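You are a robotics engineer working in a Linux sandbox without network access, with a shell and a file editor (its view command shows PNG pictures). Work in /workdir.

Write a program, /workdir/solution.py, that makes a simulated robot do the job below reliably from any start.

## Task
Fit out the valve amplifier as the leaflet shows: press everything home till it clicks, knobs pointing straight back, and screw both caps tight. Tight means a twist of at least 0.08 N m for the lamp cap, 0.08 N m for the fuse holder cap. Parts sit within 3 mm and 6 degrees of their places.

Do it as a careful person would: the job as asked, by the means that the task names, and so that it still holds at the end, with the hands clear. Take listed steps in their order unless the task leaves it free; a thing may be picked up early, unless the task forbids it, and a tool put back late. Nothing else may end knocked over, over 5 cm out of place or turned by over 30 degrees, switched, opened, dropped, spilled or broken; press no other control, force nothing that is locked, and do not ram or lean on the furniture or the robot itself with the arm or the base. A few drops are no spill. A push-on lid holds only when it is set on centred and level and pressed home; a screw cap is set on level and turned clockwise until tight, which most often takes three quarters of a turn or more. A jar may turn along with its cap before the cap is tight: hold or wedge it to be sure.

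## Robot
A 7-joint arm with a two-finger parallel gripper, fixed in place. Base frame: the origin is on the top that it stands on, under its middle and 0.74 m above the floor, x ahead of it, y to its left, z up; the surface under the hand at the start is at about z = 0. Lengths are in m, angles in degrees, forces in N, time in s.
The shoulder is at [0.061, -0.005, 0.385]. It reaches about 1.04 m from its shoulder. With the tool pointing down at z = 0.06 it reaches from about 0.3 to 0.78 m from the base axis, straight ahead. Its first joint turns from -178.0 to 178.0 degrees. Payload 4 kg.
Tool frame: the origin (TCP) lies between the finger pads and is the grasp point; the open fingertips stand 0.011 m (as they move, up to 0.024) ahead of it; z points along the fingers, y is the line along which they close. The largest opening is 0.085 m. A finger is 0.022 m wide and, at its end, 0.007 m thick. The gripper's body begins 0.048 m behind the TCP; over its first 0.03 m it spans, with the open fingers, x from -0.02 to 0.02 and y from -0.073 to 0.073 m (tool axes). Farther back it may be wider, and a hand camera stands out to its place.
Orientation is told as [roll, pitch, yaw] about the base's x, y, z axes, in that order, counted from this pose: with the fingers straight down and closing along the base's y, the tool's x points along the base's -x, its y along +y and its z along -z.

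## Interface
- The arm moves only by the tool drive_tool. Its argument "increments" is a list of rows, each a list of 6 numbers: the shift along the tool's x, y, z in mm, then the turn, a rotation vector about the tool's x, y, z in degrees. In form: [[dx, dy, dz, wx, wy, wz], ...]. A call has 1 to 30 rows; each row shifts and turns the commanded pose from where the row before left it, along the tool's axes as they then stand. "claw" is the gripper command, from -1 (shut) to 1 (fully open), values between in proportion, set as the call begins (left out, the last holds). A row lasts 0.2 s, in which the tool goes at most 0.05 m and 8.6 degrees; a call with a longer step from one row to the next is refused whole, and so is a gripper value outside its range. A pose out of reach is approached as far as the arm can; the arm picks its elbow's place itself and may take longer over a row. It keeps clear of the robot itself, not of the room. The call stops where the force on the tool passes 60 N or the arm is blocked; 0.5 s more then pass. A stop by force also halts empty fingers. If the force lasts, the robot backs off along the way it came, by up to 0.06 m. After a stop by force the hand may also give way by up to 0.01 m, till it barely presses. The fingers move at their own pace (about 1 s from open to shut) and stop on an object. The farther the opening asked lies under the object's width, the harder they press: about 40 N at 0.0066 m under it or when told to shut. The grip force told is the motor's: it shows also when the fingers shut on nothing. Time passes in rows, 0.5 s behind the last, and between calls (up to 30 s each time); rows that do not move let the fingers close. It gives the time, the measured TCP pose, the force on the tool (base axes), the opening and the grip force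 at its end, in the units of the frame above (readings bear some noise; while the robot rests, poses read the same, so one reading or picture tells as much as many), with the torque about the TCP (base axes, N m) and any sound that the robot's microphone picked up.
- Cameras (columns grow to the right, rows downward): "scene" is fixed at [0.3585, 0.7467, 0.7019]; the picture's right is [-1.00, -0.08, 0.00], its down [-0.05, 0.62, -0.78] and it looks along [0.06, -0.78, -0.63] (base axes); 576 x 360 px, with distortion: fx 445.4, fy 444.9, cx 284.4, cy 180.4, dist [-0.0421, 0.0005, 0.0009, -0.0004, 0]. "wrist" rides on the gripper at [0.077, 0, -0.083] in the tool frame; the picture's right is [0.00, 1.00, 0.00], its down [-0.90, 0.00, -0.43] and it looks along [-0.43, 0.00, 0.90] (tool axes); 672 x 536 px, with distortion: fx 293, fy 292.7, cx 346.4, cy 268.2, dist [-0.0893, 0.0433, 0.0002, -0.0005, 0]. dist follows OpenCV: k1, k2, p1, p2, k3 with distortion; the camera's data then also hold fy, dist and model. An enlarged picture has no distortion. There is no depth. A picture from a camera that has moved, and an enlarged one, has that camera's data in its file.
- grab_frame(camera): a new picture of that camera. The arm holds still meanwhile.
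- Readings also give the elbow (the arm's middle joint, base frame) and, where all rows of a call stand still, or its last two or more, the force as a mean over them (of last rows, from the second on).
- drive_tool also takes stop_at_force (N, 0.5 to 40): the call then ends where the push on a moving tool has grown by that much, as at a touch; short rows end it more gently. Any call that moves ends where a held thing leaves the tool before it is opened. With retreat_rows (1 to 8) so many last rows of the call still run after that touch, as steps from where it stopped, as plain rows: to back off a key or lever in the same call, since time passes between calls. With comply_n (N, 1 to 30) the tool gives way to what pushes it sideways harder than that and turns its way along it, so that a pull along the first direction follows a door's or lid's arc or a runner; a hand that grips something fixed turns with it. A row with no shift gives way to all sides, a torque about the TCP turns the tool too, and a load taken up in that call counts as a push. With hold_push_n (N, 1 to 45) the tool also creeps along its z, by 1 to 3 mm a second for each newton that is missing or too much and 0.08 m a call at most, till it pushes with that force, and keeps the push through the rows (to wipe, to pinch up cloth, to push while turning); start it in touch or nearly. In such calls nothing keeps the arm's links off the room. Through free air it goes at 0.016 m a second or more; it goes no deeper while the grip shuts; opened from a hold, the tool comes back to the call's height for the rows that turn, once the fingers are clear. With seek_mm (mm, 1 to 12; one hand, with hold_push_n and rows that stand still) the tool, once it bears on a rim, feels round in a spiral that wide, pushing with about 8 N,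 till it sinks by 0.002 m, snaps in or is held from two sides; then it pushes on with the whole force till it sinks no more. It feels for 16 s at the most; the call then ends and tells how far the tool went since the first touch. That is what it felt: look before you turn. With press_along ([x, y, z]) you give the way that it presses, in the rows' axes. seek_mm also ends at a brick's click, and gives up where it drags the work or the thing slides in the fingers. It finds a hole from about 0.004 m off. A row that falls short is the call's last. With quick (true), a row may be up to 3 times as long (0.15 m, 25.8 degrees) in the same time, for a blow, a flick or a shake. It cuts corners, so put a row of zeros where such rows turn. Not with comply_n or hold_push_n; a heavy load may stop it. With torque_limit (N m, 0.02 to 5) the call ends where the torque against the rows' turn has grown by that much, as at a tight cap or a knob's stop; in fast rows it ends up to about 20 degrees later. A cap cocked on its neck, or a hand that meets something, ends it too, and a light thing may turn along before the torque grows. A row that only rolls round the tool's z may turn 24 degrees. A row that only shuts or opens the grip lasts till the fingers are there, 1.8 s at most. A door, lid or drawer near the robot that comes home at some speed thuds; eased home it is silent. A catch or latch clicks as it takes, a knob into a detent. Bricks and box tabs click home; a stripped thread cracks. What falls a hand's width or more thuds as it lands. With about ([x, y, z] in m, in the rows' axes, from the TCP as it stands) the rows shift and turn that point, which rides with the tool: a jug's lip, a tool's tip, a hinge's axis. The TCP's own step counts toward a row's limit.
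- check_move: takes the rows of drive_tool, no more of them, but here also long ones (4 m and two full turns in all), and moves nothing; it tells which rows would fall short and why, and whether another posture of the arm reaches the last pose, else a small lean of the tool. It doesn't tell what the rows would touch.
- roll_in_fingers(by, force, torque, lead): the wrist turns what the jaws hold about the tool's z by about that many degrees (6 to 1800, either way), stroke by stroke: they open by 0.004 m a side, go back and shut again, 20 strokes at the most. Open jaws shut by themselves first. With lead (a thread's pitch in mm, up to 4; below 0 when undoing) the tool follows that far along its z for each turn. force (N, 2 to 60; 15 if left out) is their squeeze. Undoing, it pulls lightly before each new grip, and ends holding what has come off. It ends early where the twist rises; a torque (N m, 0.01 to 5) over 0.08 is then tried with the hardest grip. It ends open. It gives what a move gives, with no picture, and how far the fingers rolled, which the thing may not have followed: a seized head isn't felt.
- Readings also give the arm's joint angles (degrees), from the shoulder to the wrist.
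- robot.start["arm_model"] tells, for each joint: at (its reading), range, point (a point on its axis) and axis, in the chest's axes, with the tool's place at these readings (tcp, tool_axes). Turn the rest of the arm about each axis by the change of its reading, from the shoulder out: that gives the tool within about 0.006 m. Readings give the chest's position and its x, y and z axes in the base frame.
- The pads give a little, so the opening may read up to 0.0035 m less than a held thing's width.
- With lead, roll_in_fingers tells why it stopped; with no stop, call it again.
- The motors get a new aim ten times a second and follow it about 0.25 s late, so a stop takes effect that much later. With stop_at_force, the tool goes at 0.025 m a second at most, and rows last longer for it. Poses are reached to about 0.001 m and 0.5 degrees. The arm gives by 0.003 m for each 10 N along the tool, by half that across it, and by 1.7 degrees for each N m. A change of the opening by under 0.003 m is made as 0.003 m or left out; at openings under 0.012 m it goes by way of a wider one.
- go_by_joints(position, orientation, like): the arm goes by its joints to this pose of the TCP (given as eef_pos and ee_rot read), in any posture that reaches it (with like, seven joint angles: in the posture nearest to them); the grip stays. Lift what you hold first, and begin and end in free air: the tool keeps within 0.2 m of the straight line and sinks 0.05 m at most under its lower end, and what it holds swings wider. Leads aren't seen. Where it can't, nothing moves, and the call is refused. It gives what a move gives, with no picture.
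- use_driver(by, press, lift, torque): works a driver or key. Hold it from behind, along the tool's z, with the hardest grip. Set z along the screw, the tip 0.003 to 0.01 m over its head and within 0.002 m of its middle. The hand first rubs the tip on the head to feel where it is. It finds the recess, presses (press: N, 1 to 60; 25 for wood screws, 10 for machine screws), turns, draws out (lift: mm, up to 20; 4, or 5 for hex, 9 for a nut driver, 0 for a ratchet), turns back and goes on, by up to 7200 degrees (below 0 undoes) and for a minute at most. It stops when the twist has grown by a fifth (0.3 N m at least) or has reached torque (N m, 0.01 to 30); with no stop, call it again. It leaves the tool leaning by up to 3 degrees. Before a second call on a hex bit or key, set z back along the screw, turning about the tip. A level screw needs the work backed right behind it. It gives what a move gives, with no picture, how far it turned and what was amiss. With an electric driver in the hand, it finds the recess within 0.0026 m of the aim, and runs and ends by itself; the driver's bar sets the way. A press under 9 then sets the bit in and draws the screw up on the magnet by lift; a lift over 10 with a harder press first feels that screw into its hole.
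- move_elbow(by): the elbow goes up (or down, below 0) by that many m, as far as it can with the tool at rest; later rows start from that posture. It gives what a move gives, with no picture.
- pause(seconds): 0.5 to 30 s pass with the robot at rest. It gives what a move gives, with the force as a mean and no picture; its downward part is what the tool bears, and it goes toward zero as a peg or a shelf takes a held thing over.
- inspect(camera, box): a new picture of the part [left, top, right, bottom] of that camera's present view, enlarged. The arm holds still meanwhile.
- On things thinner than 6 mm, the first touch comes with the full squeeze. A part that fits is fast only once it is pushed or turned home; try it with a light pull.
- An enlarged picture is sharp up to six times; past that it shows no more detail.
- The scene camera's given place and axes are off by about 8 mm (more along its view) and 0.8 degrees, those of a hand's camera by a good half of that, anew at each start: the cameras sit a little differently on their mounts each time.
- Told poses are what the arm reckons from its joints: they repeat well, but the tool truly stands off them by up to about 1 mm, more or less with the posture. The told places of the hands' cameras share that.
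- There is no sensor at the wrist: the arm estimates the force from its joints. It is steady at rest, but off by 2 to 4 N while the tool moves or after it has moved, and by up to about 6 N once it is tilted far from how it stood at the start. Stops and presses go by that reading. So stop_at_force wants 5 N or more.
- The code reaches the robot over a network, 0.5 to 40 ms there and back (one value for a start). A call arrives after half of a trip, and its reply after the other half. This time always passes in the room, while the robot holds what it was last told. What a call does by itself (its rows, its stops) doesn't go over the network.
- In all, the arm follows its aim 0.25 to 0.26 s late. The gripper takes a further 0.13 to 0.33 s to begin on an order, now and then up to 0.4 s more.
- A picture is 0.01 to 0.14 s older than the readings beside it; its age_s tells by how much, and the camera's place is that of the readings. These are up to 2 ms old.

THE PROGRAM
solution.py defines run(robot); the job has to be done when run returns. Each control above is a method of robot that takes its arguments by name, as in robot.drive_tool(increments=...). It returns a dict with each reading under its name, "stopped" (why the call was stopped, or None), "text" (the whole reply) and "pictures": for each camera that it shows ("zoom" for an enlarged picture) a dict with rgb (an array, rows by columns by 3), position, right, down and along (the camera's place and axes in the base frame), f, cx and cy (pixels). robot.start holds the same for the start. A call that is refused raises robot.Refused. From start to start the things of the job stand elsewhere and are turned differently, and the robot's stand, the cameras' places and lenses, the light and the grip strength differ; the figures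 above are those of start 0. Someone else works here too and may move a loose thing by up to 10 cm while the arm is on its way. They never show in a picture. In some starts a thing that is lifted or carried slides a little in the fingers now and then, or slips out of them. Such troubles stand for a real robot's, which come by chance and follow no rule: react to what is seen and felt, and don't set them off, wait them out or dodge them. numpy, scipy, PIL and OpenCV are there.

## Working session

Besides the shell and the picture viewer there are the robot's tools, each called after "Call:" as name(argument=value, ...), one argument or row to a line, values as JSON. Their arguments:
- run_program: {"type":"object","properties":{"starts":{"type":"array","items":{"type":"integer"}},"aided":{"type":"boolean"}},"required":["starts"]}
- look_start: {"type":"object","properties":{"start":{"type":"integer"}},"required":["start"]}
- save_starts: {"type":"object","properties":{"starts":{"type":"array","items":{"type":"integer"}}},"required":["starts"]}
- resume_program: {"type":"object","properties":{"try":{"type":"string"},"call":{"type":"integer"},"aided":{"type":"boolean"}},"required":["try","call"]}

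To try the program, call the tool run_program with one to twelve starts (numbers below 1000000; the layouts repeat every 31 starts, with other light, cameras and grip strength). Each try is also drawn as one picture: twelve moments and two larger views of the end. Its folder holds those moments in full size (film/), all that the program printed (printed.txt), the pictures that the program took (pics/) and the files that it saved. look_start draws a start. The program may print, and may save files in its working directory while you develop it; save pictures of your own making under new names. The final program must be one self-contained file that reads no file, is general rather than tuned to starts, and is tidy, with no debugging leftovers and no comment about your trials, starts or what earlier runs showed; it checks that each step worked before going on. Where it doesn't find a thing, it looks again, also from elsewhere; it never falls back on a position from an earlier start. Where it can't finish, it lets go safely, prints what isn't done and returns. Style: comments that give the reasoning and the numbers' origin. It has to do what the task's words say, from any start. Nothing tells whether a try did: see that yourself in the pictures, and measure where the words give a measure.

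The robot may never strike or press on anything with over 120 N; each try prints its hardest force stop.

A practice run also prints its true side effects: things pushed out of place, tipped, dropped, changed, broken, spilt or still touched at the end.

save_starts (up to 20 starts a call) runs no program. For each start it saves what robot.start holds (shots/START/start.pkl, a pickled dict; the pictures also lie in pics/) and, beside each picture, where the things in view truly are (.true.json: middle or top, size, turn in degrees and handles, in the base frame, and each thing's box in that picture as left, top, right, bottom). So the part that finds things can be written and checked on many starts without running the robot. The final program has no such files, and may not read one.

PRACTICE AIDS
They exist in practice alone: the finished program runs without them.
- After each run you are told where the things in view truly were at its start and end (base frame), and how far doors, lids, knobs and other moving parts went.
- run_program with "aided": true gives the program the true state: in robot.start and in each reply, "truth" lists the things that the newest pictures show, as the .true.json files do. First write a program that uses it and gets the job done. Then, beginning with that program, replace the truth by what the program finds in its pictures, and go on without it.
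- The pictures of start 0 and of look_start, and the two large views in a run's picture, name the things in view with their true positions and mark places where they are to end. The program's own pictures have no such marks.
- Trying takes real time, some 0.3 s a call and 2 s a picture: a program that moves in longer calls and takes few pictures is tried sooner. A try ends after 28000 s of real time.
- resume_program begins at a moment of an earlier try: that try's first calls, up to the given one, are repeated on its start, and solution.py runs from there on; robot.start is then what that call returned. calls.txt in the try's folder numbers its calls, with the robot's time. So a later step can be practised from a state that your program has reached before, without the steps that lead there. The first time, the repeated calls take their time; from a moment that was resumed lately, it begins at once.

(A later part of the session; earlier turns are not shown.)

```bash
cd /workdir; cat src/40_vision.py src/50_arm.py src/55_bench.py
```

```text
# --------------------------------------------------------------------------------------
# Finding and fitting edges
# --------------------------------------------------------------------------------------

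def edge_normals(picture, points, tangents, pose=None):
    """Pixel places of edge points, and the unit normals of the edges there."""
    px = picture.project(points, pose)
    along = unit(picture.project(points + 0.1 * MM * tangents, pose) - px)
    return px, along[..., ::-1] * [1, -1]


def edge_strength(picture, px, normals):
    """How steeply the picture changes across the normals, less what it changes along the edges."""
    xx, xy, yy = np.moveaxis(sample(picture.tensor, px), -1, 0)
    nx, ny = np.moveaxis(normals, -1, 0)
    across = xx * nx * nx + 2 * xy * nx * ny + yy * ny * ny
    return np.sqrt(np.maximum(0, 3 * across - 2 * (xx + yy)))


class EdgeScan:
    """The edges that a picture shows within `reach` (mm) of a model's, along their normals."""

    def __init__(self, picture, state, x, edges, spread, reach):
        pose, camera = state(x, picture)
        points, tangents = edges(picture, pose)
        px, normals = edge_normals(picture, pose.place(points), tangents @ pose.rot.T, camera)
        seen = picture.shows(px)
        self.count = seen.sum()
        if self.count < 4:
            return
        points, px, normals = points[seen], px[seen], normals[seen]
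        self.per_mm = MM / np.median(picture.pixel_size(pose.place(points)))
        self.reach = max(reach * self.per_mm, 1.5)
        offsets = np.arange(-np.ceil(self.reach + 1), np.ceil(self.reach + 1) + 0.1, 0.5)
        strength = edge_strength(picture, px[:, None] + offsets[:, None] * normals[:, None],
                                 normals[:, None])
        before, here, after = strength[:, :-2], strength[:, 1:-1], strength[:, 2:]
        self.peaks = np.where((here > before) & (here >= after), here, 0)
        self.offsets = offsets[1:-1] + np.clip(
            0.25 * (after - before) / np.maximum(2 * here - before - after, 1e-9), -0.5, 0.5)
        self.weights = self.peaks ** 2 / (self.peaks ** 2 + (3 * picture.grain) ** 2)
        # Pixels that each point moves along its normal when a parameter changes by its spread.
        nudged = [state(x + step, picture) for step in np.diag(spread * 1e-3)]
        self.slopes = 1e3 * np.transpose([dot(picture.project(p.place(points), c) - px, normals)
                                          for p, c in nudged])

    def nearest(self):
        """For each point, the offset (pixels) of the best edge near it, and its weight (0 to 1)."""
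        best = (np.sqrt(self.peaks) * np.exp(-(self.offsets / self.reach) ** 2)).argmax(1)
        return self.offsets[np.arange(self.count), best], self.weights[np.arange(self.count), best]

    def agreement(self, steps, within):
        """For each step of the parameters, the weight of the points that land near an edge."""
        width = max(within * self.per_mm, 0.8) * 2
        columns = np.arange(self.weights.shape[1])
        near = np.minimum(self.weights[::2] @ np.exp(-((columns - columns[:, None]) / width) ** 2), 1)
        index = np.clip(2 * self.slopes[::2] @ steps.T + columns.mean() + 0.5, 0, columns[-1])
        return np.take_along_axis(near, index.astype(int), 1).sum(0)


def best_step(scans, size):
    """The step (in spreads) that lays most points on edges, by random trials that close in on the
    best ones. Unlike least squares it is not caught by streaks and flutes near the true edges."""
    random, steps = np.random.default_rng(0), np.zeros((1, size))
    for scatter, within in ((1, 0.9), (0.35, 0.6), (0.15, 0.4), (0.07, 0.3)):
        steps = np.resize(steps, (1500, size)) + scatter * random.normal(size=(1500, size))
        score = sum(scan.agreement(steps, within) for scan in scans)
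        steps = steps[np.argsort(-score * np.exp(-0.01 * dot(steps, steps)))[:30]]
    return steps[0]


def fit_edges(pictures, state, edges, spread, reaches, search=False):
    """Fits a model's edges to pictures, by weighted least squares with ever smaller reach.

    state(x, picture) gives the model's pose and the camera's for parameters x, which start at
    0 and are expected to stay within `spread`. edges(picture, pose) gives the points and
    tangents in sight, in the model's frame. `reaches` are the distances in mm that an edge may
    be off, round by round; with `search` the first round tries the whole spread.
    Returns x and the share of points that lie on an edge.
    """
    spread = np.asarray(spread, float)
    x, support = np.zeros(len(spread)), 0.0
    for number, reach in enumerate(reaches):
        scans = [EdgeScan(picture, state, x, edges, spread, reach) for picture in pictures]
        scans = [scan for scan in scans if scan.count >= 4]
        if not scans:
            return x, 0.0
        if search and number == 0:
            x = spread * best_step(scans, len(x))
            continue
        rows, gaps, weights, hits = [], [], [], []
        for scan in scans:
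            offsets, weight = scan.nearest()
            # Neighbouring points share their errors, so each counts as good to 2/3 of the reach.
            rows.append(scan.slopes / (scan.reach / 1.5))
            gaps.append(offsets / (scan.reach / 1.5))
            weights.append(weight)
            hits.append(weight * (np.abs(offsets) < max(0.4 * scan.per_mm, 1.0)))
        rows, gaps, weights = np.vstack(rows), np.concatenate(gaps), np.concatenate(weights)
        step = np.zeros(len(x))
        for _ in range(4):
            trusted = rows.T * (weights / (1 + (2 * (gaps - rows @ step)) ** 2))
            step = np.linalg.solve(trusted @ rows + np.eye(len(x)), trusted @ gaps - x / spread)
        x, support = x + step * spread, float(np.concatenate(hits).mean())
    return x, support


class Plan:
    """A level grid over part of the bench, onto which pictures are laid as if seen from above."""

    def __init__(self, middle, half, cell):
        self.cell, self.low = cell, np.array(middle[:2]) - half
        self.count = int(round(2 * half / cell))
        steps = np.arange(self.count) * cell
        self.xy = self.low + np.stack(np.meshgrid(steps, steps), -1)

    def index(self, points):
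        """Column and row (as fractions) of points."""
        return (np.asarray(points)[..., :2] - self.low) / self.cell

    def lay(self, picture, z):
        """The picture's tones on the level plane at this height, and where it shows that plane."""
        px = picture.project(np.dstack([self.xy, np.full(self.xy.shape[:2], z)]))
        blur = 0.4 * self.cell / max(picture.pixel_size(np.r_[self.xy.mean((0, 1)), z]), 1e-5)
        tone = cv2.GaussianBlur(picture.tone(), (0, 0), np.clip(blur, 0.1, 3))
        return sample(tone, px), picture.shows(px)

    def edge_field(self, pictures, z):
        """Mean edge direction of the pictures on a plane, as a vector of twice the angle (so an
        edge's sign does not count). Its length nears 1 for any clear edge, whatever the contrast."""
        total, views = 0, 0
        for picture in pictures:
            tone, seen = self.lay(picture, z)
            seen = cv2.erode(seen.astype(np.uint8), np.ones((5, 5)))
            dx, dy = (cv2.Sobel(tone, -1, *order, scale=1 / 8) for order in ((1, 0), (0, 1)))
            xx, xy, yy = dot(dx, dx), dot(dx, dy), dot(dy, dy)
            total = total + np.dstack([xx - yy, 2 * xy]) * (seen / (xx + yy + 0.25 ** 2))[..., None]
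            views = views + seen
        return (total / np.maximum(views, min(len(pictures), 1.5))[..., None]).astype(np.float32)

    def match(self, field, edges, yaws):
        """For each cell, the best agreement (up to 1) of a flat pattern of edges, and its yaw."""
        points, tangents = edges
        half = int(norm(points[:, :2]).max() / self.cell) + 2
        best, best_yaw = np.full(field.shape[:2], -1, np.float32), np.zeros(field.shape[:2])
        for yaw in yaws:
            column, row = np.round((points @ about(UP, yaw).T)[:, :2] / self.cell).astype(int).T + half
            doubled = heading(2 * (bearing(tangents) + yaw + 90)) / len(points)
            score = 0
            for channel in range(2):
                kernel = np.zeros((2 * half + 1,) * 2, np.float32)
                np.add.at(kernel, (row, column), doubled[:, channel])
                score = score + cv2.filter2D(field[..., channel], -1, kernel,
                                             borderType=cv2.BORDER_CONSTANT)
            best_yaw[score > best] = yaw
            best = np.maximum(best, score)
        return best, best_yaw

    def peaks(self, score, apart, most):
        """Rows and columns of the highest cells that are at least `apart` from higher ones."""
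        size = 2 * int(apart / self.cell) + 1
        rows, columns = np.nonzero((score == cv2.dilate(score, np.ones((size, size)))) & (score > 0))
        order = np.argsort(-score[rows, columns])[:most]
        return list(zip(rows[order], columns[order]))


def moved_level(pose, x):
    """A pose shifted by x[:3] (mm) and turned about the upright by x[3]."""
    return Pose(pose.pos + x[:3] * MM, about(UP, x[3]) @ pose.rot)


def fixture_edges(fixture, others=()):
    """The `edges` function of fit_edges for a fixture; what is in sight is worked out once."""
    in_view = {}

    def edges(picture, pose):
        if picture not in in_view:
            in_view[picture] = in_sight(fixture.solids(pose) + list(others),
                                        pose.place(fixture.edges[0]), picture.pose.pos)
        return tuple(column[in_view[picture]] for column in fixture.edges)
    return edges


def fit_fixture(pictures, fixture, pose, others=(), reaches=(3, 2, 1, 0.6), rise=0.5):
    """A fixture's pose after fitting its edges, and the share of them that was found."""
    x, support = fit_edges(pictures, lambda x, picture: (moved_level(pose, x), picture.pose),
                              fixture_edges(fixture, others), [10, 10, rise, 4], reaches)
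    return moved_level(pose, x), support


def search_fixture(pictures, fixture, plan, bench, others=(), rise=0.5):
    """The best-fitting pose of a fixture anywhere on the plan, and its support."""
    field = plan.edge_field(pictures, bench + fixture.top * MM)
    field = cv2.GaussianBlur(field, (0, 0), 0.8)
    low = np.abs(fixture.edges[0][:, 2] / MM - fixture.top) < 14
    score, yaws = plan.match(field, tuple(column[low] for column in fixture.edges), np.arange(0, 360, 2))
    fits = [fit_fixture(pictures, fixture, level_pose(*plan.xy[cell], bench, yaws[cell] + flip),
                        others, (6, 4, 3, 2, 1), rise)
            for cell in plan.peaks(score, 0.02, 2) for flip in (0, 180)]
    return max(fits, key=lambda fit: fit[1], default=(None, 0))


def calibrate(pictures, chassis):
    """The camera's true place on its mount, and the chassis's pose, from pictures of the chassis
    taken with the tool turned and leaning different ways. Also gives the edges' support."""
    def mount_error(x):
        return Pose(x[4:7] * MM, turn(x[7:10]))

    x, support = fit_edges(
        pictures, lambda x, picture: (moved_level(chassis, x), picture.told @ mount_error(x)),
        fixture_edges(CHASSIS), [10, 10, 0.1, 2, 5, 5, 5, 0.6, 0.6, 0.6],
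        (12, 9, 7, 5, 4, 3, 2, 1.5, 1, 0.7, 0.5, 0.5))
    return mount_error(x), moved_level(chassis, x), support


# --------------------------------------------------------------------------------------
# Driving the arm
# --------------------------------------------------------------------------------------

FULLY_OPEN = 0.085
STILL = [0.0] * 6


class Arm:
    """The robot's controls in terms of poses. All poses are in the frame that the wrist camera's
    told places are in; the tool's readings stand off that by a small constant, which is added."""

    def __init__(self, robot):
        self.robot, self.reading = robot, robot.start
        self.calibration = Calibration()
        self.offset = np.zeros(3)
        self.offset = (Picture(robot.start["pictures"]["wrist"], self.calibration, FULLY_OPEN).tool.pos
                       - self.tool.pos)
        self.lens = robot.start["pictures"]["wrist"]
        self.clicks = 0

    @property
    def tool(self):
        rot = Rotation.from_euler("xyz", self.reading["ee_rot"], degrees=True).as_matrix()
        return Pose(self.reading["eef_pos"] + self.offset, rot @ POINTING_DOWN)

    @property
    def joints(self):
        return np.array(self.reading["joint angles"], float)

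    @property
    def width(self):
        return float(self.reading["width"])

    def call(self, control, **arguments):
        self.reading = getattr(self.robot, control)(**arguments)
        self.clicks += any(sound in str(self.reading.get("heard")) for sound in ("snap", "click"))
        return self.reading

    def follow(self, poses, rest=0, **options):
        """Drives through the poses, one row each. Returns why it was stopped, or None.
        Rows count from the measured pose, so whatever the last move left over is made up."""
        steps = [a.inverse() @ b for a, b in zip([self.tool, *poses], poses)]
        rows = [[*map(float, step.pos / MM), *map(float, rotvec_of(step.rot))] for step in steps]
        rows += [STILL] * rest
        for first in range(0, len(rows), 30):
            stopped = self.call("drive_tool", increments=rows[first:first + 30], **options)["stopped"]
            if stopped:
                return stopped
        return None

    def glide(self, goal, step=0.03, **options):
        """Drives straight to a pose in rows of at most `step`."""
        return self.follow(list(straight_way(self.tool, goal, step)), **options)

    def settle(self, goal, within=0.35 * MM):
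        """The joints stick and slip by up to 1 mm, so steer out what a move left over."""
        for _ in range(4):
            if norm((goal.pos - self.tool.pos) * [1, 1, 0.5]) < within:
                break
            self.follow([self.tool.toward(goal, 0.8)], rest=1)

    def set_posture(self, goal, q):
        """Goes to a pose by the joints, which unlike rows also sets the elbow and the wrist."""
        angles = Rotation.from_matrix(goal.rot @ POINTING_DOWN).as_euler("xyz", degrees=True)
        try:
            return self.call("go_by_joints", position=(goal.pos - self.offset).tolist(),
                             orientation=angles.tolist(), like=q.tolist())["stopped"]
        except self.robot.Refused:  # the present posture will have to do
            return self.glide(goal)

    def open_to(self, width):
        self.follow([], rest=1, claw=float(np.clip(2 * width / FULLY_OPEN - 1, -1, 1)))

    def picture(self):
        data = self.robot.grab_frame(camera="wrist")["pictures"]["wrist"]
        return Picture(data, self.calibration, self.width)

    def pixels(self, points, tool):
        """Where points lie in the wrist camera's picture at tool poses, distortion aside."""
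        local = (tool @ CAMERA_MOUNT @ self.calibration.mount_error).inverse().place(points)
        xy = local[..., :2] / np.maximum(local[..., 2:], 1e-3)
        return xy * self.lens["f"] + [self.lens["cx"], self.lens["cy"]]

    def close_up(self, point, radius):
        """An enlarged picture of the ball about a point."""
        camera = self.tool @ CAMERA_MOUNT
        rim = point + radius * np.vstack([camera.rot.T[:2], -camera.rot.T[:2]])
        middle = np.array([self.lens["cx"], self.lens["cy"]])
        xy = (self.pixels(rim, self.tool) - middle) / self.lens["f"]
        r2 = np.minimum(dot(xy, xy), 2)[:, None]
        px = middle + self.lens["f"] * xy * (1 + self.lens["dist"][0] * r2 + self.lens["dist"][1] * r2 ** 2)
        size = np.array(self.lens["rgb"].shape[1::-1])
        # Past six times an enlarged picture shows no more detail.
        half = size / 2 * np.clip((np.ptp(px, axis=0) / size).max(), 1 / 6, 0.9)
        middle = np.clip((px.min(0) + px.max(0)) / 2, half, size - half)
        box = np.round(np.r_[middle - half, middle + half]).astype(int).tolist()
        data = self.robot.inspect(camera="wrist", box=box)["pictures"]["zoom"]
        return Picture(data, self.calibration, self.width)


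# --------------------------------------------------------------------------------------
# What is known of the bench
# --------------------------------------------------------------------------------------

# The robot's own foot plate, its column, and the post on the plate.
ROBOT_STAND = [Box(Pose(), (-90, -133, 0), (123, 215, 103)), Rod(Pose(), 60, 0, 62, 0, 460),
               Rod(Pose(), -30, 170, 45, 0, 900)]


class Bench:
    def __init__(self):
        self.level = 0.0  # height of the bench top
        self.poses = {}   # of the fixtures found so far
        self.parts = []   # all known parts, but for one in the hand
        self.clutter = []
        self.bare = np.zeros((0, 2))  # places where the bench top itself was seen

    def row(self):
        """The chassis's frame, turned about if need be so that y points away from the robot."""
        chassis = self.poses[CHASSIS]
        facing = chassis.local(SHOULDER)[1] < 0
        return chassis @ Pose(rot=about(UP, 0.0 if facing else 180.0))

    def leaflet_room(self):
        """All the space in which the leaflet may stand: behind the chassis, leaning back."""
        if CHASSIS not in self.poses:
            return [Box(Pose(), (-2000, -2000, 0), (2000, 2000, 280))]
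        return [Box(self.row() @ Pose([0, 0.11, 0], about(X, -26.0)), (-290, 0, 0), (290, 150, 320))]

    def things(self, *without):
        """The solids of the fixtures and of the parts."""
        return ([solid for fixture, pose in self.poses.items() for solid in fixture.solids(pose)]
                + [solid for part in self.parts if part not in without
                   for solid in part.kind.solids(part.pose)])

    def solids(self, *without):
        top = Box(Pose([0, 0, self.level]), (-2000, -2000, -500), (2000, 2000, 0))
        return [top] + ROBOT_STAND + self.things(*without)

    def ground(self, points):
        """The height of the face that something would rest on at these places."""
        height = np.full(np.shape(points)[:-1], self.level)
        for fixture, pose in self.poses.items():
            for box in fixture.slabs(pose):
                over = (np.abs(box.pose.local(points)) <= box.half)[..., :2].all(-1)
                height = np.where(over, np.maximum(height, box.top), height)
        return height

    def lay_down(self, kind, middle, yaw):
        """The pose in which a part comes to rest on its side, its top toward `yaw`: of all slopes,
        the one that brings its middle lowest. That also covers one that hangs over an edge."""
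        heights = np.arange(0.01, kind.length, 0.5)
        along, slopes = (heights - kind.length / 2) * MM, np.arange(-25, 25.1, 0.5)
        needed = self.ground(middle + np.outer(along, heading(yaw))) + kind.radius_at(heights) * MM
        lift = (needed - np.outer(np.tan(np.radians(slopes)), along)).max(1) + 2e-6 * np.abs(slopes)
        rot = about(UP, yaw) @ about(Y, 90 - slopes[lift.argmin()])
        return Pose([*middle[:2], lift.min()], rot) @ Pose([0, 0, -kind.length / 2 * MM])

    def place(self, fixture, xy, z):
        """An upright frame at a place on a fixture, given in mm."""
        return self.poses[fixture] @ Pose(np.array([*xy, z]) * MM)
```

```bash
cd /workdir; cat src/57_finding.py src/60_motion.py
```

```text
# --------------------------------------------------------------------------------------
# Finding parts
# --------------------------------------------------------------------------------------

UPSIDE_DOWN = about(Y, 180.0)


def end_for_end(kind, pose):
    return pose @ Pose([0, 0, kind.length * MM], UPSIDE_DOWN)


def part_edges(kind, others):
    """The `edges` function of fit_edges for a part; what is in sight is worked out once."""
    in_view = {}

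    def edges(picture, pose):
        if picture not in in_view:
            points, tangents = kind.edges(pose.local(picture.pose.pos))
            shown = in_sight([kind.shape(pose)] + others, pose.place(points), picture.pose.pos)
            in_view[picture] = points[shown], tangents[shown]
        return in_view[picture]
    return edges


def tint_share(pictures, kind, pose, others):
    """How far the faces that the pictures show have the kind's colours (0 to 1). Shiny faces
    mirror the bench where they are seen at a slant, so those count for little."""
    points, normals, bands = (column[::5] for column in kind.skin)
    points, normals, bands = pose.place(points), normals @ pose.rot.T, bands[:, 0]
    found, total = np.zeros((2, len(kind.bands)))
    for picture in pictures:
        px, facing = picture.project(points), dot(normals, unit(picture.pose.pos - points))
        use = np.flatnonzero((facing > 0.2) & (bands >= 0) & picture.shows(px))
        if len(use):
            use = use[in_sight([kind.shape(pose)] + others, points[use], picture.pose.pos)]
            tints = sample(picture.tints, px[use]) / 255
            for band, (tint, _, _) in enumerate(kind.bands):
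                weight = facing[use] ** 3 * (bands[use] == band)
                found[band] += weight @ tints[:, tint]
                total[band] += weight.sum()
    weight = np.sqrt(total)
    return float(np.sqrt(found / np.maximum(total, 1e-9)) @ weight / max(weight.sum(), 1e-9)) ** 2


@dataclass
class Sighting:
    part: Part
    edges: float  # the share of its edges that the pictures show
    tints: float  # the share of its faces that have the right colour

    @property
    def score(self):
        return self.edges * self.tints


def fit_part(pictures, kind, pose, others, shift=2.0, rise=0.3, lean=0.5, swing=5.0):
    """Fits a part to pictures, from a pose whose place is known to about `shift` and `rise` (mm)
    and whose slope and yaw are known to about `lean` and `swing`."""
    part = Part(kind, pose)
    across = unit(np.cross(UP, pose.axis)) if part.lying else X
    axes = np.array([across * lean, UP * swing if part.lying else Y * lean])

    def moved(x):
        return pose.turned(turn(x[3:] @ axes), part.middle).shifted(x[:3] * MM)

    x, support = fit_edges(pictures, lambda x, picture: (moved(x), picture.pose), part_edges(kind, others),
                           [shift, shift, rise, 1, 1], (3 * shift, 1, 0.6, 0.6), search=True)
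    return Sighting(Part(kind, moved(x)), support, tint_share(pictures, kind, moved(x), others))


def fit_either_way(pictures, kind, pose, bench, others):
    """Fits a part from a rough pose, with either end as its top."""
    fits = []
    for way in (pose, end_for_end(kind, pose)):
        rough = fit_part(pictures, kind, way, [], shift=2.5, rise=1, lean=3, swing=8).part
        if rough.lying:
            way = bench.lay_down(kind, rough.middle, bearing(rough.pose.axis))
            fits.append(fit_part(pictures, kind, way, others, shift=1, rise=0.7, lean=3, swing=3))
        else:
            fits.append(fit_part(pictures, kind, way, others))
    return max(fits, key=lambda fit: fit.score)


class TintMap:
    """The tints over a plan of the bench, as the mean of all pictures in which nothing known is
    in the way. A thing shows sharply only in the layer at its own height."""
    STEP = 6 * MM

    def __init__(self, pictures, plan, bench):
        self.pictures, self.plan, self.bench = pictures, plan, bench
        self.ground = bench.ground(np.dstack([plan.xy, 0 * plan.xy[..., 0]]))
        # A fixture's body hides only what is lower. All else that is known is left out altogether.
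        bodies = [solid for fixture, pose in bench.poses.items() for solid in fixture.slabs(pose)]
        known = [solid.corners() for solid in bench.things() if isinstance(solid, Rod)]
        self.covers = []  # for each pixel, the height below which it shows nothing of use
        for picture in pictures:
            cover = np.full(picture.open.shape, -1, np.float32)
            for box in sorted(bodies, key=lambda box: box.top):
                cover[picture.covered([box.corners()], 0) > 0] = box.top
            cover[picture.covered(known + [ROBOT_STAND[0].corners()], MM) > 0] = 1
            self.covers.append(cover)
        self.layer = functools.cache(self.layer)

    def layer(self, level):
        """Tints (0 to 1) this many steps above the ground, and how many pictures show each cell."""
        points = np.dstack([self.plan.xy, self.ground + level * self.STEP])
        total, views = 0, 0
        for picture, cover in zip(self.pictures, self.covers):
            px = picture.project(points)
            seen = picture.shows(px) & (sample(cover, px) < points[..., 2] + MM)
            total, views = total + sample(picture.tints, px) * (seen / 255)[..., None], views + seen
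        return (total / np.maximum(views, min(1.5, len(self.pictures)))[..., None]).astype(np.float32), views

    def foreign(self, level, breadth):
        """Cells of the bare bench where all pictures show something unknown, at least so broad.
        Deep shade on wood looks like rust."""
        tints, views = self.layer(level)
        cells = ((tints[..., WOOD] + tints[..., RUST] < 0.2) & (views > 1)
                 & (self.ground < self.bench.level + MM))
        disc = cv2.getStructuringElement(cv2.MORPH_ELLIPSE, (int(breadth / self.plan.cell) | 1,) * 2)
        return cv2.morphologyEx(cells.astype(np.uint8), cv2.MORPH_OPEN, disc)

    def bare(self):
        """Places at which the bench itself is seen."""
        wood = self.layer(0)[0][..., WOOD] > 0.6
        return self.plan.xy[wood & (self.ground < self.bench.level + MM)]

    def mean_at(self, points, weights, tint):
        """For each cell, the weighted mean of a tint at these offsets from it."""
        half = int(np.abs(points[:, :2]).max() / self.plan.cell) + 1
        column, row = np.round(points[:, :2] / self.plan.cell).astype(int).T + half
        levels, mean = np.round(points[:, 2] / self.STEP).astype(int), 0
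        for level in np.unique(levels):
            kernel = np.zeros((2 * half + 1,) * 2, np.float32)
            np.add.at(kernel, (row, column), weights * (levels == level) / weights.sum())
            mean = mean + cv2.filter2D(self.layer(level)[0][..., tint], -1, kernel,
                                       borderType=cv2.BORDER_CONSTANT)
        return mean

    def match(self, kind, pose):
        """For each cell, how much it looks like the part in this pose: the right tints on the
        faces that look up, and no grey in a ring around them."""
        points, facing, bands = pose.place(kind.skin[0]), kind.skin[1] @ pose.rot[2], kind.skin[2][:, 0]
        uppermost = points[:, 2] > Part(kind, pose).middle[2]
        shares = [self.mean_at(points[use], facing[use] ** 2, tint)
                  for band, (tint, _, _) in enumerate(kind.bands)
                  if (use := (bands == band) & (facing > 0.5) & uppermost).any()]
        if not shares:
            return np.zeros_like(self.ground)
        rim = np.abs(facing) < 0.3
        around = (points + 4 * MM * kind.skin[1] @ pose.rot.T)[rim & uppermost | rim & Part(kind, pose).lying]
        return np.prod(np.abs(shares), 0) ** (1 / len(shares)) - 0.7 * self.mean_at(around, np.ones(len(around)), GREY)

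    def candidates(self, kind, most):
        """Rough poses at the likeliest places for a part: lying, upright or upside down."""
        lying = [Pose([0, 0, kind.radius * MM], about(UP, yaw) @ about(Y, 90.0))
                 @ Pose([0, 0, -kind.length / 2 * MM]) for yaw in np.arange(0, 360, 12.0)]
        found, cluttered = [], cv2.dilate(self.foreign(1, 0.04), np.ones((7, 7)))
        for poses, count in ((lying, most), ([Pose(), end_for_end(kind, Pose())], most // 2)):
            scores = np.array([self.match(kind, pose) for pose in poses])
            best = scores.max(0) * (1 - 0.4 * cluttered)  # plugs in the cable case look like valves
            cells = self.plan.peaks(scores.max(0) - 0.12, kind.radius * MM, 4 * count)
            for cell in sorted(cells, key=lambda cell: -best[cell])[:count]:
                pose = poses[scores[:, cell[0], cell[1]].argmax()]
                found.append((pose.shifted([*self.plan.xy[cell], self.ground[cell]]), best[cell]))
        return found

    def sightings(self, kind, most=5):
        """The candidates for a part after fitting them either way round, best first."""
        others, found = self.bench.things(), []
        for pose, match in self.candidates(kind, most):
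            middle = Part(kind, pose).middle
            showing = [p for p in self.pictures if p.shows(p.project(middle))]
            sharpest = sorted(showing, key=lambda p: p.pixel_size(middle))[:6]
            found.append(fit_either_way(sharpest, kind, pose, self.bench, others))
            found[-1].tints *= match
        return sorted(found, key=lambda s: -s.score)


class Clutter:
    """A solid for whatever else lies about (the cloth, the cable case): the space that looks
    foreign from all sides, in three layers. None of it was seen to be taller than 45 mm."""
    LAYERS = ((1, 12 * MM), (3, 26 * MM), (5, 45 * MM))  # TintMap level, and top

    def __init__(self, tint_map):
        self.plan, self.level, cells, layers = tint_map.plan, tint_map.bench.level, 1, []
        for level, _ in self.LAYERS:
            cells = cells * tint_map.foreign(level, 9 * MM)
            layers.append(cv2.distanceTransform(1 - cells, cv2.DIST_L2, 5)
                          - cv2.distanceTransform(cells, cv2.DIST_L2, 5))
        self.aside = np.minimum(np.dstack(layers) * np.float32(self.plan.cell), 0.3)

    def distance(self, points):
        index = self.plan.index(points)
        inside = np.clip(index, 0, self.plan.count - 1)
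        beyond = norm(index - inside)[..., None] * self.plan.cell
        aside = np.maximum(sample(self.aside, inside), np.where(beyond > 0, beyond, -1))
        above = points[..., 2:] - self.level - [top for _, top in self.LAYERS]
        return functools.reduce(np.minimum, np.moveaxis(outside(aside, above), -1, 0))


# --------------------------------------------------------------------------------------
# Getting about, and looking
# --------------------------------------------------------------------------------------

TRAVEL_GAP = 14 * MM  # fast rows cut corners by some millimetres


def stacked(poses):
    return Pose(np.concatenate([p.pos.reshape(-1, 3) for p in poses]),
                np.concatenate([p.rot.reshape(-1, 3, 3) for p in poses]))


def straight_way(start, goal, step=0.01):
    rows = max(norm(goal.pos - start.pos) / step, norm(rotvec_of(start.rot.T @ goal.rot)) / 7, 1)
    return start.toward(goal, np.linspace(0, 1, int(np.ceil(rows)) + 1)[1:])


def joint_way(q_start, q_goal):
    """Tool poses, a row apart, that all joints turning evenly would give."""
    fine = tool_pose(np.linspace(q_start, q_goal, 61))
    turned = norm(rotvec_of(np.swapaxes(fine.rot[:-1], 1, 2) @ fine.rot[1:]))
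    rows = 60 * max(norm(np.diff(fine.pos, axis=0)).max() / 0.042, turned.max() / 7.5)
    return tool_pose(np.linspace(q_start, q_goal, int(rows) + 2)[1:])


class Mover:
    """Moves the hand, and what it holds, through free air."""

    def __init__(self, arm, bench):
        self.arm, self.bench = arm, bench
        self.load = None  # the part in the hand; its pose is in the tool's frame

    def balls(self):
        hand = hand_balls(round(self.arm.width, 3))
        if self.load is None:
            return hand
        load = self.load.kind.balls.copy()
        load[..., :3] = self.load.pose.place(load[..., :3])
        return np.concatenate([hand, load])

    def gaps(self, poses, enough=2 * TRAVEL_GAP):
        return clearance(self.bench.solids() + self.bench.leaflet_room(), poses, self.balls(), enough)

    def travel(self, goal, q_goal=None):
        """Goes to a pose over the lowest way that is clear: up, across and down."""
        arm = self.arm
        if q_goal is None:
            q_goal, _ = posture(goal, arm.joints)
        start_gap, goal_gap = self.gaps(stacked([arm.tool, goal]))
        for height in np.arange(min(arm.tool.pos[2], goal.pos[2]), 0.62, 0.03):
            lifted, above = (p.shifted(UP * max(0, height - p.pos[2])) for p in (arm.tool, goal))
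            q_lifted, q_above = posture(lifted, arm.joints)[0], posture(above, q_goal)[0]
            up, across, down = (straight_way(arm.tool, lifted, 0.03), joint_way(q_lifted, q_above),
                                straight_way(above, goal, 0.03))
            if (self.gaps(across).min() >= TRAVEL_GAP
                    and self.gaps(up).min() > min(start_gap, TRAVEL_GAP) - 2 * MM
                    and self.gaps(down).min() > min(goal_gap, TRAVEL_GAP) - 2 * MM):
                break
        else:
            raise Trouble("no clear way")
        stopped = arm.follow([*up, *across[:-1], above])
        # Under rows the elbow and the wrist drift; go_by_joints puts them back.
        if np.abs(arm.joints - q_above).max() > 20 or norm(arm.tool.pos - above.pos) > 5 * MM:
            swing = joint_way(arm.joints, q_above)
            sink = max(0, TRAVEL_GAP - self.gaps(swing).min())
            if sink > 0:
                arm.glide(arm.tool.shifted(UP * (sink + 0.02)))
                above = above.shifted(UP * (sink + 0.02))
            stopped = arm.set_posture(above, posture(above, q_goal)[0])
        if not stopped and norm(above.pos - goal.pos) > 1e-6:
            stopped = arm.glide(goal)
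        if stopped or norm(arm.tool.pos - goal.pos) > 8 * MM:
            raise Trouble(f"the arm did not arrive: {stopped or 'it fell short'}")

    def look(self, point, distance, directions, spins=range(0, 360, 15), dips=(-24, -14, -4)):
        """Brings the camera to the handiest of the given directions from a point, aimed at it.
        `spins` turn the camera about its line of sight. `dips` put the point that many degrees
        below the picture's middle; the fingers begin at +12."""
        directions = unit(np.reshape(directions, (-1, 3)))
        which, spin, dip = grid(range(len(directions)), spins, dips)
        away = directions[which.astype(int)]
        camera = Pose(point + distance * away, frame_along(away) @ about(UP, spin)
                      @ POINTING_DOWN @ about(UP, 90.0) @ about(X, dip))
        tools = camera @ CAMERA_MOUNT.inverse()
        q, cost = posture(tools, self.arm.joints)
        cost = cost + np.where(self.gaps(tools) < TRAVEL_GAP + 2 * MM, np.inf, 0)
        best = cost.argmin()
        if not np.isfinite(cost[best]):
            raise Trouble("no place to look from")
        self.travel(tools[best], q[best])
        self.arm.call("pause", seconds=0.5)  # a picture is older than its readings


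def slanted(slant, bearings):
    """Unit vectors that lean from the upright toward these bearings."""
    slant = np.radians(slant)
    return np.sin(slant) * heading(np.asarray(bearings, float)) + np.cos(slant) * UP
```

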